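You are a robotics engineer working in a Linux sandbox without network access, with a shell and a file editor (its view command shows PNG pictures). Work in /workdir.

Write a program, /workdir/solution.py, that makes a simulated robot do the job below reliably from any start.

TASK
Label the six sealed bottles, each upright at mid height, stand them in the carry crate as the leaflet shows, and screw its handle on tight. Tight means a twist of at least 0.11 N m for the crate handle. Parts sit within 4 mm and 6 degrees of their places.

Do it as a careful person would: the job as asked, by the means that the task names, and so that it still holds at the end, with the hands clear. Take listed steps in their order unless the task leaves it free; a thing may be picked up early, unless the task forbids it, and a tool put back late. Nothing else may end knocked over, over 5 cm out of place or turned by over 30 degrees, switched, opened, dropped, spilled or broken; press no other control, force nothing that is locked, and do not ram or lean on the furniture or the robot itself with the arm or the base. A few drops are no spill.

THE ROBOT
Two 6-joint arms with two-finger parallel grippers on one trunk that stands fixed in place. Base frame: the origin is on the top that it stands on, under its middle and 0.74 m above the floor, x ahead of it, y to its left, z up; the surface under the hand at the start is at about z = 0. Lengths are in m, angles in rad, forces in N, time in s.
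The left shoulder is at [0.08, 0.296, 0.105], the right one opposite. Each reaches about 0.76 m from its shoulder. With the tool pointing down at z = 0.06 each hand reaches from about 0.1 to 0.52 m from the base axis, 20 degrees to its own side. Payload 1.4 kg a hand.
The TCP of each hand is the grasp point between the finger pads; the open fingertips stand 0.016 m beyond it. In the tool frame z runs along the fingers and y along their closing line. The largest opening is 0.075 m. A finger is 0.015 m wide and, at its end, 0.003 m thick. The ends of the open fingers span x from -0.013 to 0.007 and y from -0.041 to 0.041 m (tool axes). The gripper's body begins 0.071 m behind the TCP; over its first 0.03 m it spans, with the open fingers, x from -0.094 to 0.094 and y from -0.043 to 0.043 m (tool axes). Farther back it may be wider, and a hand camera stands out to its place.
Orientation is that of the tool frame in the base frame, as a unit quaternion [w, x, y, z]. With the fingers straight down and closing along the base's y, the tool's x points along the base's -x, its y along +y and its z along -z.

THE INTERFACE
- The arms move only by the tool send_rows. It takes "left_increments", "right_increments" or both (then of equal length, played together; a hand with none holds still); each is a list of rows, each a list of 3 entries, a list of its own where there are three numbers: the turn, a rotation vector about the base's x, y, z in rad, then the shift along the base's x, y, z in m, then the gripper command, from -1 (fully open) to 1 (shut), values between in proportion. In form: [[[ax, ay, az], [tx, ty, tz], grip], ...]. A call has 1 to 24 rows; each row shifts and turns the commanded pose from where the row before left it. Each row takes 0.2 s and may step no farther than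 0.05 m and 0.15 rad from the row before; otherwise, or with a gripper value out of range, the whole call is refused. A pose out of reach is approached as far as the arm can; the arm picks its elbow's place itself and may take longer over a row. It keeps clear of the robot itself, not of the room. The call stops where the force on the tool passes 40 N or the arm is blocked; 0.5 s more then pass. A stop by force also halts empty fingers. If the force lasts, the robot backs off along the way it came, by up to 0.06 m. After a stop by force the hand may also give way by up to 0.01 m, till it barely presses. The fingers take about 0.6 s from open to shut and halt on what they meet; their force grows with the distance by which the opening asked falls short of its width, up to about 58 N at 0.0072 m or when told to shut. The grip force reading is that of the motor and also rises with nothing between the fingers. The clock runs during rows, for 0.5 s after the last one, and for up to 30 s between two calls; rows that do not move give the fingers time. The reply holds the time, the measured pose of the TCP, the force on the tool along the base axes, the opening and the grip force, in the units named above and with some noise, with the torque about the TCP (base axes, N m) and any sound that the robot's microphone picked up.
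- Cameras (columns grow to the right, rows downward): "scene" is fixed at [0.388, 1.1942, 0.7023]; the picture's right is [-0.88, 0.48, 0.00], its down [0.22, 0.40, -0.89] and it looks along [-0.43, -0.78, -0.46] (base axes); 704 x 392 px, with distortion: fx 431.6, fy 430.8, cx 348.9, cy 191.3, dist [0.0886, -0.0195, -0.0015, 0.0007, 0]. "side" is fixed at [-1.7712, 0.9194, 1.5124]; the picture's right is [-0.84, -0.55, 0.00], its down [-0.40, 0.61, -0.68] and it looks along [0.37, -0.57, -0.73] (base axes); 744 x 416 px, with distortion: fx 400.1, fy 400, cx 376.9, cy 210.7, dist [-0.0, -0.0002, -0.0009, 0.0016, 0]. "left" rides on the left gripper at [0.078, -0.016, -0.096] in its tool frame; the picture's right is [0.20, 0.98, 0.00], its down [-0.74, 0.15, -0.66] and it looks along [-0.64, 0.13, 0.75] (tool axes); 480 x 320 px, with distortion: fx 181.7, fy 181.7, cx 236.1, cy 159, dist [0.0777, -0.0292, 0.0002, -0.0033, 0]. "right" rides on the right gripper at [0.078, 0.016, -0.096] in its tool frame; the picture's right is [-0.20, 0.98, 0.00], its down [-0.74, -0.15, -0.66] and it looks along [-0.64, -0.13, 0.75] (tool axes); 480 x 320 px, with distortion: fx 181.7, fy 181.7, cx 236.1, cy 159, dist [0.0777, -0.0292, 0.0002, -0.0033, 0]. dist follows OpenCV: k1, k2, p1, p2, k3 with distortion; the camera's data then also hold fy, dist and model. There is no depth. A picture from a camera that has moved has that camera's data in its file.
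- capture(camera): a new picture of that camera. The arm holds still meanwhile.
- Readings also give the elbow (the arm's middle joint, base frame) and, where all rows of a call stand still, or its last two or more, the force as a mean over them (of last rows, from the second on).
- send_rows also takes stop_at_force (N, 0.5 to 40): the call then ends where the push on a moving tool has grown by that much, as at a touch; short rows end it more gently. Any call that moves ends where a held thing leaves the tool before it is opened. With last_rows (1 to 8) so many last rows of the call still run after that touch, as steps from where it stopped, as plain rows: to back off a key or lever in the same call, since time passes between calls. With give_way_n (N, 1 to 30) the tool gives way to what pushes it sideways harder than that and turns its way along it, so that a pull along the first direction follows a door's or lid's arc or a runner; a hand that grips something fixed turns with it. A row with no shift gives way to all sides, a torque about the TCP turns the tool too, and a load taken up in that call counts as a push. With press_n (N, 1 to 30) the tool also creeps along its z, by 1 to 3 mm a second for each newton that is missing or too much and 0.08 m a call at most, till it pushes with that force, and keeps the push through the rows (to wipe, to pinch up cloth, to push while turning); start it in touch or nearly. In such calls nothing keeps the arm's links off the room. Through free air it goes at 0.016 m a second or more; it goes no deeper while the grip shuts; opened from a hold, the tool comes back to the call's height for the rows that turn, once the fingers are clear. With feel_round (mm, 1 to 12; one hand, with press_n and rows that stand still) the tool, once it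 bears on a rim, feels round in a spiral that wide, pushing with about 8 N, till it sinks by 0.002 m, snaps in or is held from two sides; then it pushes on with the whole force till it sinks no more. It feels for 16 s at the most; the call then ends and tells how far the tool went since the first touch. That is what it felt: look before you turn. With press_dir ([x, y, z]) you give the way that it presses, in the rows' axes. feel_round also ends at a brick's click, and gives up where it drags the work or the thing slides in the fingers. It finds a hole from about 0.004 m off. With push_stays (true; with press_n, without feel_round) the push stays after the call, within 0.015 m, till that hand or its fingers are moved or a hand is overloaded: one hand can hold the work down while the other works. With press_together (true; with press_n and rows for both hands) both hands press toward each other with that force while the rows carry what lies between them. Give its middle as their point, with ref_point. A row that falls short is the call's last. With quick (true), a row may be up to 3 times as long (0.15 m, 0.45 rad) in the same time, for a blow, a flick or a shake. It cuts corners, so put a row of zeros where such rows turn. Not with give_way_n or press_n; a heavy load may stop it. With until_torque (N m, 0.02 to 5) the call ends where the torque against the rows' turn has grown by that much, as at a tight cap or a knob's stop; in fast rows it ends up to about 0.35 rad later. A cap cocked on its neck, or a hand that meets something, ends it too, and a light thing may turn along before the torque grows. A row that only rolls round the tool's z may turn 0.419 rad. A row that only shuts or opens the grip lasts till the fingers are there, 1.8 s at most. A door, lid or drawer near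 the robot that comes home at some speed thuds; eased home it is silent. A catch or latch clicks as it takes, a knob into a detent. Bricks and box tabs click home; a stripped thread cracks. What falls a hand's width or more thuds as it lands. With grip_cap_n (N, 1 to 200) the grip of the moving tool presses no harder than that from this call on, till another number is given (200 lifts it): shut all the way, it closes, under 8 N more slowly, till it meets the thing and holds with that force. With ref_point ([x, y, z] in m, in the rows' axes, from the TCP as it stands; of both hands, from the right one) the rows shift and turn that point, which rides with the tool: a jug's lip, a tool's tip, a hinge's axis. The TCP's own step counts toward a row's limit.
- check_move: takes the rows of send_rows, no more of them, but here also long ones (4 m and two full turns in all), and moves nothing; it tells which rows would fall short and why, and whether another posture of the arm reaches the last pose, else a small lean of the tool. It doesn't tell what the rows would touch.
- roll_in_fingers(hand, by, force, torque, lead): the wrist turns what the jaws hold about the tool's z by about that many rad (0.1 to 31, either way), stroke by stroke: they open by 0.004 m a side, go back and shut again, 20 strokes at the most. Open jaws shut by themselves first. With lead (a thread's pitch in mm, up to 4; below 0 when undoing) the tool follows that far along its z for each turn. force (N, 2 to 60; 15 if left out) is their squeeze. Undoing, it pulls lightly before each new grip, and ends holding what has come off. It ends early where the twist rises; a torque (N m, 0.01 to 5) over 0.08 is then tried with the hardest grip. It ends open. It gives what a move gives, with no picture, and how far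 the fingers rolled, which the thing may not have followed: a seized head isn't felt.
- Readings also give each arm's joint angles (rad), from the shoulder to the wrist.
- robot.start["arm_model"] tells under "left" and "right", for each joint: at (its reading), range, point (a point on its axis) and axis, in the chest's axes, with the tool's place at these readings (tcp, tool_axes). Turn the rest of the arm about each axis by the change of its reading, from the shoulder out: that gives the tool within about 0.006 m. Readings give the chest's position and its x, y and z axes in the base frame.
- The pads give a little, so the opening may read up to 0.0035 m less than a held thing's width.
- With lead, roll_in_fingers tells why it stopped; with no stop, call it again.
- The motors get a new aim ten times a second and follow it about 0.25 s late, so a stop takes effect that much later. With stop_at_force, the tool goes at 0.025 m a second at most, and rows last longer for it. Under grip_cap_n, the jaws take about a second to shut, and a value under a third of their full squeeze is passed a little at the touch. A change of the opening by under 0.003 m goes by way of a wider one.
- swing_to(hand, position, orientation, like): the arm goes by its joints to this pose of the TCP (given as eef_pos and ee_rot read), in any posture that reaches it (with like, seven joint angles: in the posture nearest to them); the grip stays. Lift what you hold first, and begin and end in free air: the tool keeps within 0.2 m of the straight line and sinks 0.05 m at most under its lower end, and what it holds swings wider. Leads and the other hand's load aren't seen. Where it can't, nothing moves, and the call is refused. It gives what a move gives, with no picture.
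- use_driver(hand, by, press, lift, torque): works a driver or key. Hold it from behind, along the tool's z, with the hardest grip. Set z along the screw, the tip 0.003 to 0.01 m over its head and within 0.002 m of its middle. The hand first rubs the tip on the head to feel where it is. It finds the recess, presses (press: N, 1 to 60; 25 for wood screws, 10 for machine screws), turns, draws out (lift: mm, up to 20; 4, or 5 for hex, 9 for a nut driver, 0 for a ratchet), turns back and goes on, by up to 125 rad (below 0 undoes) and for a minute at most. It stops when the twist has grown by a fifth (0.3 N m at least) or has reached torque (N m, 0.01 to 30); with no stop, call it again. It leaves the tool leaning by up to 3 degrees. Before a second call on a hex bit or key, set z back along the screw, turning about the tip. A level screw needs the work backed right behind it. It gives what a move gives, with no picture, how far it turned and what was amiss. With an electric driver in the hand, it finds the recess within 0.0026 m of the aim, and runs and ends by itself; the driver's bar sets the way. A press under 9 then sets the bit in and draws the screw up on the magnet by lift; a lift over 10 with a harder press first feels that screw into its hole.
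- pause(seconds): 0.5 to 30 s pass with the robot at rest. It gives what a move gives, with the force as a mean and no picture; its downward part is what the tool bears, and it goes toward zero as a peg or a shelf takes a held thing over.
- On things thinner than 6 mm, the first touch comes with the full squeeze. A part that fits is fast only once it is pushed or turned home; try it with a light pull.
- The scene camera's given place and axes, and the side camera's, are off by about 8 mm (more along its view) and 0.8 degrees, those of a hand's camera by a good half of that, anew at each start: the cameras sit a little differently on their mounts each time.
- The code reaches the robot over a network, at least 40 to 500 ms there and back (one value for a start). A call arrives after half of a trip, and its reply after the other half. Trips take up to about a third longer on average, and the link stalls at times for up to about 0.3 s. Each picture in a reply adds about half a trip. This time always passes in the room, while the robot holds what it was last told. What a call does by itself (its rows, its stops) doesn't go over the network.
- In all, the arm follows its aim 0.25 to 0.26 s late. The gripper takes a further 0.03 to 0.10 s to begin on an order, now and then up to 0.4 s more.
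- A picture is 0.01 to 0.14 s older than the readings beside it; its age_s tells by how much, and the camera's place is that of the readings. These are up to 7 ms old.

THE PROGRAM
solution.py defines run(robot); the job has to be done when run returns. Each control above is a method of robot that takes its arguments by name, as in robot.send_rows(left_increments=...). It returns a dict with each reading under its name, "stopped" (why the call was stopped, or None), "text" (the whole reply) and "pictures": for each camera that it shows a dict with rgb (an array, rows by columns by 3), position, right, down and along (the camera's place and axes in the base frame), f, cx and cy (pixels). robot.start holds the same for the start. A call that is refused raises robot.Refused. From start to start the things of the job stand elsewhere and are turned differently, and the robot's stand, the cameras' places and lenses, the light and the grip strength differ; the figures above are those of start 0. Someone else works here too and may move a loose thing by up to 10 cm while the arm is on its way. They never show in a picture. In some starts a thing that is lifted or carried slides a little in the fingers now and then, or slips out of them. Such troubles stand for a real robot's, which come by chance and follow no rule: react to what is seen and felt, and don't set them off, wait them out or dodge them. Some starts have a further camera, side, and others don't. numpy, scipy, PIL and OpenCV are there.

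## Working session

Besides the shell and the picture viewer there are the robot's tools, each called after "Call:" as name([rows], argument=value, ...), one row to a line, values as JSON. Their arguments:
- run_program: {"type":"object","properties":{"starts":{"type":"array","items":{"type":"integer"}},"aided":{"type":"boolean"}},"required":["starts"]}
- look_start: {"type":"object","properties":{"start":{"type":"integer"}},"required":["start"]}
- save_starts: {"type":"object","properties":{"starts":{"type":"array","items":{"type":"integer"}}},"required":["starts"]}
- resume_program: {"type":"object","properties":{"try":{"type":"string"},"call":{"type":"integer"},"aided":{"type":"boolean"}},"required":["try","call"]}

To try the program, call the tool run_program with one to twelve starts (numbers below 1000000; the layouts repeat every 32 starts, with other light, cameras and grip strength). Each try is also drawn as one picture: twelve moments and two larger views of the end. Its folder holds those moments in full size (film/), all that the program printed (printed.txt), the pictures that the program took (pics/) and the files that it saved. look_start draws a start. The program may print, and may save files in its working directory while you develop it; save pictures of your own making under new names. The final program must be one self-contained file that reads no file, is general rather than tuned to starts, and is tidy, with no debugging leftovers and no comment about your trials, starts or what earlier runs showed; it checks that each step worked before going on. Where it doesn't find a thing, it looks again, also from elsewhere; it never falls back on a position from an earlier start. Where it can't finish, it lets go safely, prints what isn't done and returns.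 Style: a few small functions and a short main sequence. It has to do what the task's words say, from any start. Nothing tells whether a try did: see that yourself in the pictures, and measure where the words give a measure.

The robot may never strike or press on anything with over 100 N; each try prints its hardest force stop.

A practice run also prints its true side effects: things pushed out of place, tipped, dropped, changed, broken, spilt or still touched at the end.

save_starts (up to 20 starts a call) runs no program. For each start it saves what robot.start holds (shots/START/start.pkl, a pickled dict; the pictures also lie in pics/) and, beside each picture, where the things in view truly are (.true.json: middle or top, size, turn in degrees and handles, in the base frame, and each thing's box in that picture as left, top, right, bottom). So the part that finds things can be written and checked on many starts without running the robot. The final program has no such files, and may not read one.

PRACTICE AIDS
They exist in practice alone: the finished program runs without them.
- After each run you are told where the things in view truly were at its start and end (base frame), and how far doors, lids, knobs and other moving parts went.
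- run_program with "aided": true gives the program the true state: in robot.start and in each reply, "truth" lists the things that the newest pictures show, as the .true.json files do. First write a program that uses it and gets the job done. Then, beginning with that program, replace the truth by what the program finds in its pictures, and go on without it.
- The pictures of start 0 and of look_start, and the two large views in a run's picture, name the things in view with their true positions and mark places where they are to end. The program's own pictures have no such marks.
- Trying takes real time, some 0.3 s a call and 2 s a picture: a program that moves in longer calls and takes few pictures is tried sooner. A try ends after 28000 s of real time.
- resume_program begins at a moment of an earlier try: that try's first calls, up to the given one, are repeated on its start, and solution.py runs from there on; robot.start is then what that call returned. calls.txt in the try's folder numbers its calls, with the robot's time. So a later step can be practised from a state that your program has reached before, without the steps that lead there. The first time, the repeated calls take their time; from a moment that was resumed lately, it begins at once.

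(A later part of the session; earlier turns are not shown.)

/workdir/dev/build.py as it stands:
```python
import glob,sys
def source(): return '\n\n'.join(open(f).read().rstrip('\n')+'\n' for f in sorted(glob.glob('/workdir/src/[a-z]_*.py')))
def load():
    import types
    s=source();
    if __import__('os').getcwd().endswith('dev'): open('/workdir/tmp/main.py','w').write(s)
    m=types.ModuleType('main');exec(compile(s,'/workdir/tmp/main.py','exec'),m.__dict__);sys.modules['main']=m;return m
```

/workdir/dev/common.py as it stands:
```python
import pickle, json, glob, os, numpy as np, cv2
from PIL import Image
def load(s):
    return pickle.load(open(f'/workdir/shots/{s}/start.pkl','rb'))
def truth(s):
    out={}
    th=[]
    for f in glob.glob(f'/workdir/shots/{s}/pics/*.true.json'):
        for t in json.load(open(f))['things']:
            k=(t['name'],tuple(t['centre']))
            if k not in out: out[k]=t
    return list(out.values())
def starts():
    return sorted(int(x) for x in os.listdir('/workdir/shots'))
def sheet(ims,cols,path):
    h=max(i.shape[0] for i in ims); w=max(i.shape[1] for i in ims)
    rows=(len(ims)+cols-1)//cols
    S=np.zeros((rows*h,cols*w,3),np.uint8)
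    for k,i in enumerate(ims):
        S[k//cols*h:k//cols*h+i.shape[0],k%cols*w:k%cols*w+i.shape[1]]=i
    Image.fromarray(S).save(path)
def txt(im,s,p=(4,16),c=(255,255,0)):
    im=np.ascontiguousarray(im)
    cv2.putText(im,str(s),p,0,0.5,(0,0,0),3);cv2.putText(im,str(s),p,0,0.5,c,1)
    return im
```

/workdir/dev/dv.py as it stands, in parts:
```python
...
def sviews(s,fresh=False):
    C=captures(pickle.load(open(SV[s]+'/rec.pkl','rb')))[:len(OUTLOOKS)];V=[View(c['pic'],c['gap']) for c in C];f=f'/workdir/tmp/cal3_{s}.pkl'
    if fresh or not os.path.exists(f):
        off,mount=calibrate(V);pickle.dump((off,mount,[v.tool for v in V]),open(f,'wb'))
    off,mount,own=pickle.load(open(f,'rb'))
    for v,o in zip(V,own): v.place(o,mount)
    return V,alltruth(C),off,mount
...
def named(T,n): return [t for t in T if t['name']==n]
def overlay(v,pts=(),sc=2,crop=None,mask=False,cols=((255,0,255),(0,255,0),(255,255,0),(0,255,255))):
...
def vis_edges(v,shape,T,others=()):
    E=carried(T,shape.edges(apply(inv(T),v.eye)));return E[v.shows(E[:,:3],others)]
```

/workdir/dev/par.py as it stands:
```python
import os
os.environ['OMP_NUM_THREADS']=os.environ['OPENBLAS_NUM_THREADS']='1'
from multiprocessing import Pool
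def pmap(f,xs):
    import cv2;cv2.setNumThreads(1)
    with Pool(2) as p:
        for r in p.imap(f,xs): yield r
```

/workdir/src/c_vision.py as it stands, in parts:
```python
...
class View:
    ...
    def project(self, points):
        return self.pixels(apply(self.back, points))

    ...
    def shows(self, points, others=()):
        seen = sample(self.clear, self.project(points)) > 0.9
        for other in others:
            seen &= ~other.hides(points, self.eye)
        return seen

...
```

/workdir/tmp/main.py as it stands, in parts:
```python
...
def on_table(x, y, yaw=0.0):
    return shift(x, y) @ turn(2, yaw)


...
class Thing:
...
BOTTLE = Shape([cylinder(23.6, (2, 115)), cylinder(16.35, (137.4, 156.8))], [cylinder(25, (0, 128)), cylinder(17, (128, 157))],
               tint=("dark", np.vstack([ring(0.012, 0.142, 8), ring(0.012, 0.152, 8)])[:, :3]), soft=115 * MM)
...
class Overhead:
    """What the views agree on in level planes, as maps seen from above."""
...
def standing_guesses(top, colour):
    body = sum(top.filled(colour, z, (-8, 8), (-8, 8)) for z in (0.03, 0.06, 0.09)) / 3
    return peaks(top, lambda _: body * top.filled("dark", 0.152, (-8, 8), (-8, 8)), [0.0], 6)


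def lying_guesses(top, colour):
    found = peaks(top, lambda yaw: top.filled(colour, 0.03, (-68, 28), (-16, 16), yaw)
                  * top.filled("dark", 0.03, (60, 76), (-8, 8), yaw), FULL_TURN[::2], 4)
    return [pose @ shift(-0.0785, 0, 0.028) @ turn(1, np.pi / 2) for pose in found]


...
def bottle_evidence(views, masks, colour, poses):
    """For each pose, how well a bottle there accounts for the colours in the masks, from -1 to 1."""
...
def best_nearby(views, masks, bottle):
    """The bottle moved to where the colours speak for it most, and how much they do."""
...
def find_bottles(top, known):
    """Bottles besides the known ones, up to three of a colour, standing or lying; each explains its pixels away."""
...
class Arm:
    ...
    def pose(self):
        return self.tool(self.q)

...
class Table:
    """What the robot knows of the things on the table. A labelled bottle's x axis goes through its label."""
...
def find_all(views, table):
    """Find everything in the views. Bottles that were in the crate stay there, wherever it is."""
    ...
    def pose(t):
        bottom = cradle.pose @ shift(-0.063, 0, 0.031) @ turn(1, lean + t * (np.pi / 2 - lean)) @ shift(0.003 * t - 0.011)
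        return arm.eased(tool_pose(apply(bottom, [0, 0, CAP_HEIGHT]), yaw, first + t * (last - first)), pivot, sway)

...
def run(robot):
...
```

```bash
cd /workdir/dev; cat > /tmp/p.py <<'EOF'
from par import *
from dv import *
import cProfile,pstats,sys
cv2.setNumThreads(1)
V,T,off,mount=sviews(34);t=Table()
cProfile.run('find_all(V,t)','/tmp/prof');pstats.Stats('/tmp/prof').sort_stats('cumtime').print_stats(22)
EOF
PYTHONPATH=. python /tmp/p.py | cut -c1-130 | tail -28 &
cat > fb.py <<'EOF'
from par import *
from dv import *
import sys
for s in map(int,sys.argv[1:]):
    V,T,off,mount=sviews(s);top=Overhead(V);B=named(T,'sealed bottle')
    print(s,[(t['centre'],t['tilt']) for t in B]);masks=[v.clear for v in V]
    for col in('amber','green'):
        for p in standing_guesses(top,col)+lying_guesses(top,col):
            sc,b=best_nearby(V,masks,Thing(BOTTLE,p,col));d=min(np.linalg.norm(b.middle-t['centre']) for t in B)
            if d<.025 or sc>.1: print('  ',col,b.upright,b.middle,'%.2f d %.0f'%(sc,1000*d))
    print([(b.colour,b.middle) for b in find_bottles(top,[])])
EOF
python fb.py 100002 40; wait
```

```text
100002 [([0.231, 0.654, 0.079], 0), ([0.28, 0.528, 0.079], 0), ([0.38, 0.591, 0.079], 0), ([0.214, 0.74, 0.079], 0), ([0.33, 0.683, 0.079], 0), ([0.454, 0.705, 0.079], 0)]
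   amber True [0.28 0.52 0.08] 0.82 d 4
   amber True [0.23 0.65 0.08] 0.75 d 2
   amber True [0.38 0.59 0.08] 0.63 d 5
   amber True [0.24 0.67 0.08] 0.71 d 15
   amber True [0.39 0.6  0.08] 0.60 d 12
   amber True [0.25 0.71 0.08] 0.33 d 47
   amber False [0.23 0.72 0.03] 0.26 d 58
   amber False [0.28 0.76 0.03] 0.22 d 84
   amber False [0.44 0.68 0.03] 0.15 d 58
   amber False [0.25 0.78 0.03] 0.14 d 73
   green True [0.22 0.74 0.08] 0.64 d 2
   green True [0.33 0.68 0.08] 0.69 d 4
   green True [0.22 0.76 0.08] 0.62 d 21
   green True [0.31 0.66 0.08] 0.39 d 29
   green True [0.22 0.79 0.08] 0.47 d 53
   green True [0.21 0.7  0.08] 0.27 d 36
   green False [0.22 0.81 0.03] 0.29 d 86
   green False [0.22 0.78 0.03] 0.28 d 65
   green False [ 0.49 -0.14  0.03] 0.13 d 706
   green False [0.34 0.75 0.03] 0.23 d 87
[('amber', array([0.28, 0.52, 0.08])), ('green', array([0.33, 0.68, 0.08])), ('amber', array([0.38, 0.59, 0.08])), ('amber', array([0.23, 0.66, 0.08])), ('green', array([0.22, 0.74, 0.08]))]
40 [([0.182, 0.406, 0.079], 0), ([0.269, 0.375, 0.079], 0), ([0.437, 0.408, 0.079], 0), ([0.048, 0.538, 0.025], 90), ([0.339, 0.449, 0.079], 0), ([0.503, 0.543, 0.079], 0)]
   amber True [0.44 0.41 0.08] 0.64 d 5
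   amber True [0.18 0.41 0.08] 0.55 d 3
   amber True [0.27 0.38 0.08] 0.22 d 5
   amber False [0.64 0.65 0.03] 0.23 d 179
   amber False [0.49 0.42 0.03] 0.16 d 73
   green True [0.34 0.45 0.08] 0.80 d 3
   green True [0.51 0.54 0.08] 0.78 d 5
   green True [0.48 0.54 0.08] 0.43 d 24
   green True [0.53 0.56 0.08] 0.35 d 28
   green False [0.05 0.55 0.03] 0.62 d 10
   green False [0.56 0.58 0.03] 0.15 d 88
[('green', array([0.34, 0.45, 0.08])), ('green', array([0.51, 0.54, 0.08])), ('amber', array([0.44, 0.41, 0.08])), ('green', array([0.05, 0.55, 0.03])), ('amber', array([0.18, 0.41, 0.08])), ('amber', array([0.64, 0.66, 0.03]))]Traceback (most recent call last):
  File "/tmp/p.py", line 2, in <module>
    from dv import *
  File "/workdir/dev/dv.py", line 1, in <module>
    import build;M=build.load()
                   ~~~~~~~~~~^^
  File "/workdir/dev/build.py", line 7, in load
    m=types.ModuleType('main');exec(compile(s,'/workdir/tmp/main.py','exec'),m.__dict__);sys.modules['main']=m;return m
                               ~~~~^^^^^^^^^^^^^^^^^^^^^^^^^^^^^^^^^^^^^^^^^^^^^^^^^^^^^
  File "/workdir/tmp/main.py", line 9, in <module>
    import cv2
ModuleNotFoundError: No module named 'cv2'
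```

```bash
cd /workdir/dev; PYTHONPATH=$PYTHONPATH:. python /tmp/p.py | cut -c1-130 | tail -28 &
cat > crops.py <<'EOF'
from dv import *
import sys
s=int(sys.argv[1]);V,T,off,mount=sviews(s);p=np.array(eval(sys.argv[2]));ims=[]
B=Thing(BOTTLE,on_table(*p[:2]))
for k,v in enumerate(V):
    if not v.shows(p[None]).all(): continue
    u=v.project(p[None])[0];im=overlay(v,[vis_edges(v,BOTTLE,B.pose)[::3]],1);u=[479,319]-u
    im=cv2.getRectSubPix(im,(150,190),tuple(u.tolist()));sc=bottle_evidence([v],[v.clear],sys.argv[3],B.pose[None])[0]
    ims.append(txt(cv2.resize(im,None,fx=1.5,fy=1.5),'%d %.2f'%(k,sc)))
sheet(ims,6,'/workdir/tmp/a.png')
EOF
python crops.py 40 "(.269,.375,.09)" amber; wait
```

```text
   Ordered by: cumulative time
   List reduced from 219 to 22 due to restriction <22>

   ncalls  tottime  percall  cumtime  percall filename:lineno(function)
        1    0.000    0.000   23.634   23.634 {built-in method builtins.exec}
        1    0.002    0.002   23.634   23.634 <string>:1(<module>)
        1    0.001    0.001   23.633   23.633 /workdir/tmp/main.py:1103(find_all)
        4    0.000    0.000   15.031    3.758 /workdir/tmp/main.py:1056(find_thing)
       15    0.000    0.000   12.572    0.838 /workdir/tmp/main.py:546(fit_thing)
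       15    0.019    0.001   12.571    0.838 /workdir/tmp/main.py:511(fit_edges)
     1440    0.060    0.000   10.811    0.008 /workdir/tmp/main.py:502(model_edges)
        8    0.034    0.004    8.132    1.017 /workdir/tmp/main.py:629(peaks)
      927    0.041    0.000    8.029    0.009 /workdir/tmp/main.py:606(spread)
     1443    0.114    0.000    6.388    0.004 /workdir/tmp/main.py:238(edges)
      927    6.094    0.007    6.094    0.007 {filter2D}
      543    0.013    0.000    5.465    0.010 /workdir/tmp/main.py:614(hue)
     5298    0.554    0.000    5.247    0.001 /workdir/tmp/main.py:194(edges)
        1    0.001    0.001    4.708    4.708 /workdir/tmp/main.py:719(find_bottles)
     1440    0.061    0.000    4.187    0.003 /workdir/tmp/main.py:391(shows)
    13248    0.114    0.000    3.805    0.000 /workdir/tmp/main.py:268(hides)
    29490    1.862    0.000    3.624    0.000 /workdir/tmp/main.py:204(hides)
    39714    0.670    0.000    3.349    0.000 /workdir/tmp/main.py:171(stroke)
   339659    3.128    0.000    3.128    0.000 {method 'reduce' of 'numpy.ufunc' objects}
      192    0.051    0.000    3.051    0.016 /workdir/tmp/main.py:622(outline)
      128    0.035    0.000    2.727    0.021 /workdir/tmp/main.py:618(filled)
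        1    0.000    0.000    2.319    2.319 /workdir/tmp/main.py:659(cradle_guesses)
```

```bash
cd /workdir; wc -l src/*.py
```

```text
  161 src/a_base.py
  140 src/b_shapes.py
  248 src/c_vision.py
  177 src/d_search.py
  266 src/e_motion.py
  168 src/f_survey.py
  215 src/g_bottles.py
  150 src/h_labels.py
  106 src/i_crate.py
  142 src/j_handle.py
   30 src/k_main.py
 1803 total
```

```bash
cd /workdir; cat src/a_*.py src/b_*.py
```

```text
"""Label six bottles, stand them in the carry crate and screw its handle on.

The left arm does the job and looks with its own camera. Poses are 4 x 4
matrices in the base frame; lengths are in m and angles in rad.
"""
from itertools import combinations, product
from types import SimpleNamespace as Plan

import cv2
import numpy as np
from scipy.spatial.transform import Rotation

DEG = np.pi / 180
MM = 0.001


class Setback(Exception):
    """A step did not work; the table has to be looked at again."""


# ---------------------------------------------------------------- geometry

def turn(axis, angle):
    """Rotation about x, y or z (0, 1, 2) as a pose; angle may be an array."""
    j, k = (axis + 1) % 3, (axis + 2) % 3
    T = np.zeros(np.shape(angle) + (4, 4))
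    T[..., axis, axis] = T[..., 3, 3] = 1
    T[..., j, j] = T[..., k, k] = np.cos(angle)
    T[..., k, j], T[..., j, k] = np.sin(angle), -np.sin(angle)
    return T


def shift(x=0.0, y=0.0, z=0.0):
    T = np.eye(4)
    T[:3, 3] = x, y, z
    return T


def twist(v):
    """Pose from a shift and a rotation vector."""
    T = shift(*v[:3])
    T[:3, :3] = cv2.Rodrigues(np.array(v[3:6], float))[0]
    return T


def inv(T):
    return np.linalg.inv(T)


def apply(T, points):
    return np.asarray(points) @ T[:3, :3].T + T[:3, 3]


def unit(v):
    return v / (np.linalg.norm(v, axis=-1, keepdims=True) + 1e-12)


def wrap(angle):
    return (angle + np.pi) % (2 * np.pi) - np.pi


def heading(v):
    return np.arctan2(v[1], v[0])


def on_table(x, y, yaw=0.0):
    return shift(x, y) @ turn(2, yaw)


def about(point, T):
    """The move T with point as its origin."""
    return shift(*point) @ T @ shift(*-point)


def step_between(A, B):
    """Shift and rotation vector, along the base's axes, that take A to B."""
    return B[:3, 3] - A[:3, 3], Rotation.from_matrix(B[:3, :3] @ A[:3, :3].T).as_rotvec()


def least_squares(residuals, x, prior, sigma, scale, rounds=6):
    """One linearised, outlier-proof step of a fit that is tied to a prior."""
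    r = residuals(x)
    J = np.array([(residuals(x + 1e-5 * e) - r) / 1e-5 for e in np.eye(len(x))]).T
    d, tie = np.zeros(len(x)), 1 / np.asarray(sigma) ** 2
    for _ in range(rounds):
        weighted = J.T / (1 + ((r + J @ d) / scale) ** 2)
        d = -np.linalg.solve(weighted @ J + np.diag(tie), weighted @ r + (x - prior) * tie)
    return x + d, r + J @ d


# -------------------------------------------------------------- kinematics

SIDE = {"left": 1, "right": -1}
BASE = np.array([0.06, 0.3])
Q_LOW = np.array([-2.583, -1.536, 0.35, -1.536, 0.035, -2.059])
Q_HIGH = np.array([3.019, 2.059, 3.054, 1.536, 3.107, 2.059])
UPPER, FORE, CRANK, WRIST = 0.264, 0.245, 0.06, 0.074
TCP = shift(0.044, 0, 0.1663)


def link_frames(q, side=1):
    """Frames of upper arm, forearm, wrist and tool; q may hold many postures."""
    q = np.moveaxis(np.asarray(q, float), -1, 0)
    upper = shift(BASE[0], BASE[1] * side, 0.105) @ turn(2, -side * q[0]) @ shift(0.02) @ turn(1, q[1])
    fore = upper @ shift(z=UPPER) @ turn(1, q[2])
    wrist = fore @ shift(-CRANK, 0, FORE) @ turn(1, q[3])
    hand = wrist @ shift(z=WRIST) @ turn(0, -side * q[4]) @ turn(1, q[5]) @ turn(0, side * np.pi / 2)
    return upper, fore, wrist, hand @ TCP


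def fk(q, side=1):
    return link_frames(q, side)[-1]


def ik(T, side=1):
    """Joint angles for a tool pose; NaN where the arm is too short."""
    centre = T[:3, 3] - T[:3, :3] @ TCP[:3, 3] - [BASE[0], BASE[1] * side, 0.105]
    M = turn(2, -heading(centre)) @ T @ turn(0, -side * np.pi / 2)
    lean = np.arctan2(-side * M[0, 1], -side * M[2, 1])
    x = np.hypot(*centre[:2]) - 0.02 - WRIST * np.sin(lean)
    z = centre[2] - WRIST * np.cos(lean)
    fore = np.hypot(CRANK, FORE)
    c = (x * x + z * z - UPPER ** 2 - fore ** 2) / (2 * UPPER * fore)
    bend = np.arccos(c) if abs(c) <= 1 else np.nan
    q2 = np.arctan2(x, z) - np.arctan2(fore * np.sin(bend), UPPER + fore * c)
    q3 = bend + np.arctan2(CRANK, FORE)
    return np.array([-side * heading(centre), q2, q3, wrap(lean - q2 - q3),
                     np.arccos(np.clip(M[1, 1], -1, 1)), np.arctan2(-side * M[1, 0], side * M[1, 2])])


def joint_room(q):
    """Angle left to the nearest joint limit; below zero when out of reach."""
    return np.nan_to_num(np.minimum(q - Q_LOW, Q_HIGH - q), nan=-1.0).min(-1)


def tool_pose(point, yaw, pitch=0.0, roll=0.0):
    """Fingers down, facing along yaw, then swung forward by pitch and rolled."""
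    return shift(*point) @ turn(2, yaw) @ turn(1, np.pi - pitch) @ turn(2, roll)


def base_error(offsets):
    """Errors of the joint readings turn the tool, but hardly shift it where the readings were zeroed."""
    zeroed = ik(tool_pose([0.38, 0.3, 0.2], 0, 10 * DEG))
    return shift(*(fk(zeroed) - fk(zeroed + offsets))[:3, 3] + [-0.002, 0, 0.003])


def facing(T):
    """The yaw of a tool pose."""
    return heading(T[:3, 1]) - np.pi / 2


def bearing(point):
    return heading(point[:2] - BASE)


def reach(point):
    return np.linalg.norm(point[:2] - BASE)


def polar(angle, radius, z):
    return np.array([*(BASE + radius * np.array([np.cos(angle), np.sin(angle)])), z])
# ------------------------------------------------------------------ shapes

def patch(x, y, z=0.0):
    """Points that fill a level rectangle given by its spans in mm."""
    return MM * np.array([[u, v, z] for u in np.arange(x[0], x[1] + 1, 4) for v in np.arange(y[0], y[1] + 1, 4)])


def stroke(a, b, spacing=0.005):
    """Points along an edge, each followed by the edge's direction."""
    a, b = np.array(a, float), np.array(b, float)
    n = max(2, int(np.linalg.norm(b - a) / spacing))
    return np.c_[a + np.outer((np.arange(n) + 0.5) / n, b - a), np.tile(unit(b - a), (n, 1))]


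def ring(radius, z, n=32):
    a = np.arange(n) * 2 * np.pi / n
    return np.c_[radius * np.cos(a), radius * np.sin(a), z + 0 * a, -np.sin(a), np.cos(a), 0 * a]


def carried(T, edges):
    return np.c_[apply(T, edges[:, :3]), edges[:, 3:] @ T[:3, :3].T]


class Solid:
    """A box, or a cylinder round the z axis, given by its spans in mm."""

    def __init__(self, x, y, z, is_round=False):
        self.low, self.high = np.sort([x, y, z]).T * MM
        self.is_round = is_round

    def edges(self, eye):
        if self.is_round:
            r, (z0, z1) = self.high[0], (self.low[2], self.high[2])
            spread = np.arccos(min(1, r / np.hypot(*eye[:2])))
            flanks = [r * np.array([np.cos(a), np.sin(a)]) for a in heading(eye) + np.array([spread, -spread])]
            return np.vstack([ring(r, z0), ring(r, z1)] + [stroke([*f, z0], [*f, z1], 0.004) for f in flanks])
        corners = [np.where(c, self.high, self.low) for c in np.ndindex(2, 2, 2)]
        return np.vstack([stroke(a, b) for a, b in combinations(corners, 2)
                          if (a != b).sum() == 1 and np.linalg.norm(a - b) > 0.005])

    def hides(self, points, eye, grow):
        d = eye - points + 1e-9
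        a, b = (self.low - grow - points) / d, (self.high + grow - points) / d
        near, far = np.minimum(a, b).max(1), np.maximum(a, b).min(1)
        if self.is_round:
            p, d = points[:, :2], d[:, :2]
            t = -(p * d).sum(1) / (d * d).sum(1)
            inside = (self.high[0] + grow) ** 2 - ((p + t[:, None] * d) ** 2).sum(1)
            half = np.sqrt(np.maximum(inside, 0) / (d * d).sum(1))
            near, far = np.maximum(near, t - half), np.minimum(far, t + half)
        return np.minimum(far, 1) > np.maximum(near, 0)

    def distance(self, points):
        out = abs(points - (self.low + self.high) / 2) - (self.high - self.low) / 2
        if self.is_round:
            out = np.stack([np.hypot(points[..., 0], points[..., 1]) - self.high[0], out[..., 2]], -1)
        return np.linalg.norm(np.maximum(out, 0), axis=-1) + np.minimum(out.max(-1), 0)


def cylinder(radius, z):
    return Solid((-radius, radius), (-radius, radius), z, True)


def slab(x, y, z):
    return Solid((-x, x), (-y, y), z)


class Shape:
    """What a thing looks like (solids, further edges, a hue at some points) and the room it takes."""

    def __init__(self, solids, bulk=None, lines=(), tint=None, soft=None):
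        self.solids, self.bulk, self.lines, self.tint, self.soft = solids, bulk or solids, list(lines), tint, soft
        self.middle = (np.min([s.low for s in self.bulk], 0) + np.max([s.high for s in self.bulk], 0)) / 2

    def edges(self, eye):
        edges = np.vstack([s.edges(eye) for s in self.solids] + self.lines)
        hidden = [s.hides(edges[:, :3], eye, -0.0001) for s in self.solids]
        return edges[~np.any(hidden + [edges[:, 2] == self.soft], 0)]


class Thing:
    def __init__(self, shape, pose, colour=None):
        self.shape, self.pose, self.colour = shape, pose, colour
        self.labelled = self.spin_known = False

    @property
    def middle(self):
        return apply(self.pose, self.shape.middle)

    @property
    def upright(self):
        return self.pose[2, 2] > 0.7

    @property
    def place(self):
        return self.pose[:3, 3]

    def point(self, x=0.0, y=0.0, z=0.0):
        return apply(self.pose, [x, y, z])

    def distance(self, points):
        local = apply(inv(self.pose), points)
        return np.min([s.distance(local) for s in self.shape.bulk], 0)

    def hides(self, points, eye):
        back = inv(self.pose)
        return np.any([s.hides(apply(back, points), apply(back, eye), 0.002) for s in self.shape.bulk], 0)


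def label_edges():
    """A label is a shell round the y axis with the bottle's radius; its crown is the origin."""
    a = np.linspace(-0.76, 0.76, 12)
    arc = np.c_[0.0252 * np.sin(a), 0 * a, 0.0252 * (np.cos(a) - 1), np.cos(a), 0 * a, -np.sin(a)]
    half = np.vstack([carried(shift(y=-0.02), arc), stroke([0.0185, -0.02, -0.008], [0.0185, 0.02, -0.008], 0.003)])
    return np.vstack([half, carried(turn(2, np.pi), half)])


def vee_edges(x):
    return np.vstack([stroke([u, 0, 0.0067], [u, y, 0.0285]) for u in (x - 0.006, x + 0.006) for y in (-0.029, 0.029)])


SIGNS = (1, -1)
CAP_HEIGHT, LABEL_HEIGHT, RIM = 0.149, 0.077, 0.045
SLOTS = [shift(x, y, 0.046) for x in (-0.033, 0.033) for y in (-0.055, 0, 0.055)]
CELLS = [on_table(x, 0.0355 * s, s * np.pi / 2) @ shift(z=0.003) for s in SIGNS for x in (-0.056, 0, 0.056)]
BOTTLE = Shape([cylinder(23.6, (2, 115)), cylinder(16.35, (137.4, 156.8))], [cylinder(25, (0, 128)), cylinder(17, (128, 157))],
               tint=("dark", np.vstack([ring(0.012, 0.142, 8), ring(0.012, 0.152, 8)])[:, :3]), soft=115 * MM)
LABEL = Shape([], [slab(19, 20, (-8, 0))], [label_edges()], ("white", patch((-12, 12), (-16, 16), -1)))
RACK = Shape([slab(60, 88.5, (0, 8))] + [Solid((29 * s, 37 * s), (-81.5, 81.5), (8, 44.5)) for s in SIGNS])
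CRADLE = Shape([slab(75, 36, (0, 6)), Solid((-74, -66), (-20, 20), (6, 35))]
               + [Solid((x - 6, x + 6), (29 * s, 33.6 * s), (6, 28.5)) for x in (-50.7, 35) for s in SIGNS],
               [slab(75, 36, (0, 6)), Solid((-74, -44), (-34, 34), (6, 35)), Solid((29, 41), (-34, 34), (6, 30))],
               [vee_edges(-0.0507), vee_edges(0.035)], ("wood", patch((-68, 68), (-30, 30), 6)))
CRATE = Shape([slab(85, 64, (0, 3)), slab(83, 8, (3, 45)), cylinder(4, (45, 62))]
              + [Solid((82.5 * s, 86.3 * s), (-65.7, 65.7), (3, 45)) for s in SIGNS]
              + [Solid((-86.3, 86.3), (62 * s, 65.7 * s), (3, 45)) for s in SIGNS]
              + [Solid((27 * s, 29 * s), (-62, 62), (3, 45)) for s in SIGNS],
              [slab(86.3, 65.7, (0, 45)), cylinder(4, (45, 62))], tint=("white", patch((-80, 80), (-60, 60), 45)))
HANDLE = Shape([cylinder(6.5, (0, 138)), slab(29, 7.5, (138, 156))], tint=("red", stroke([0, 0, 0.05], [0, 0, 0.15])[:, :3]))
STAND = Shape([cylinder(30, (0, 9)), cylinder(18, (9, 40))])
```

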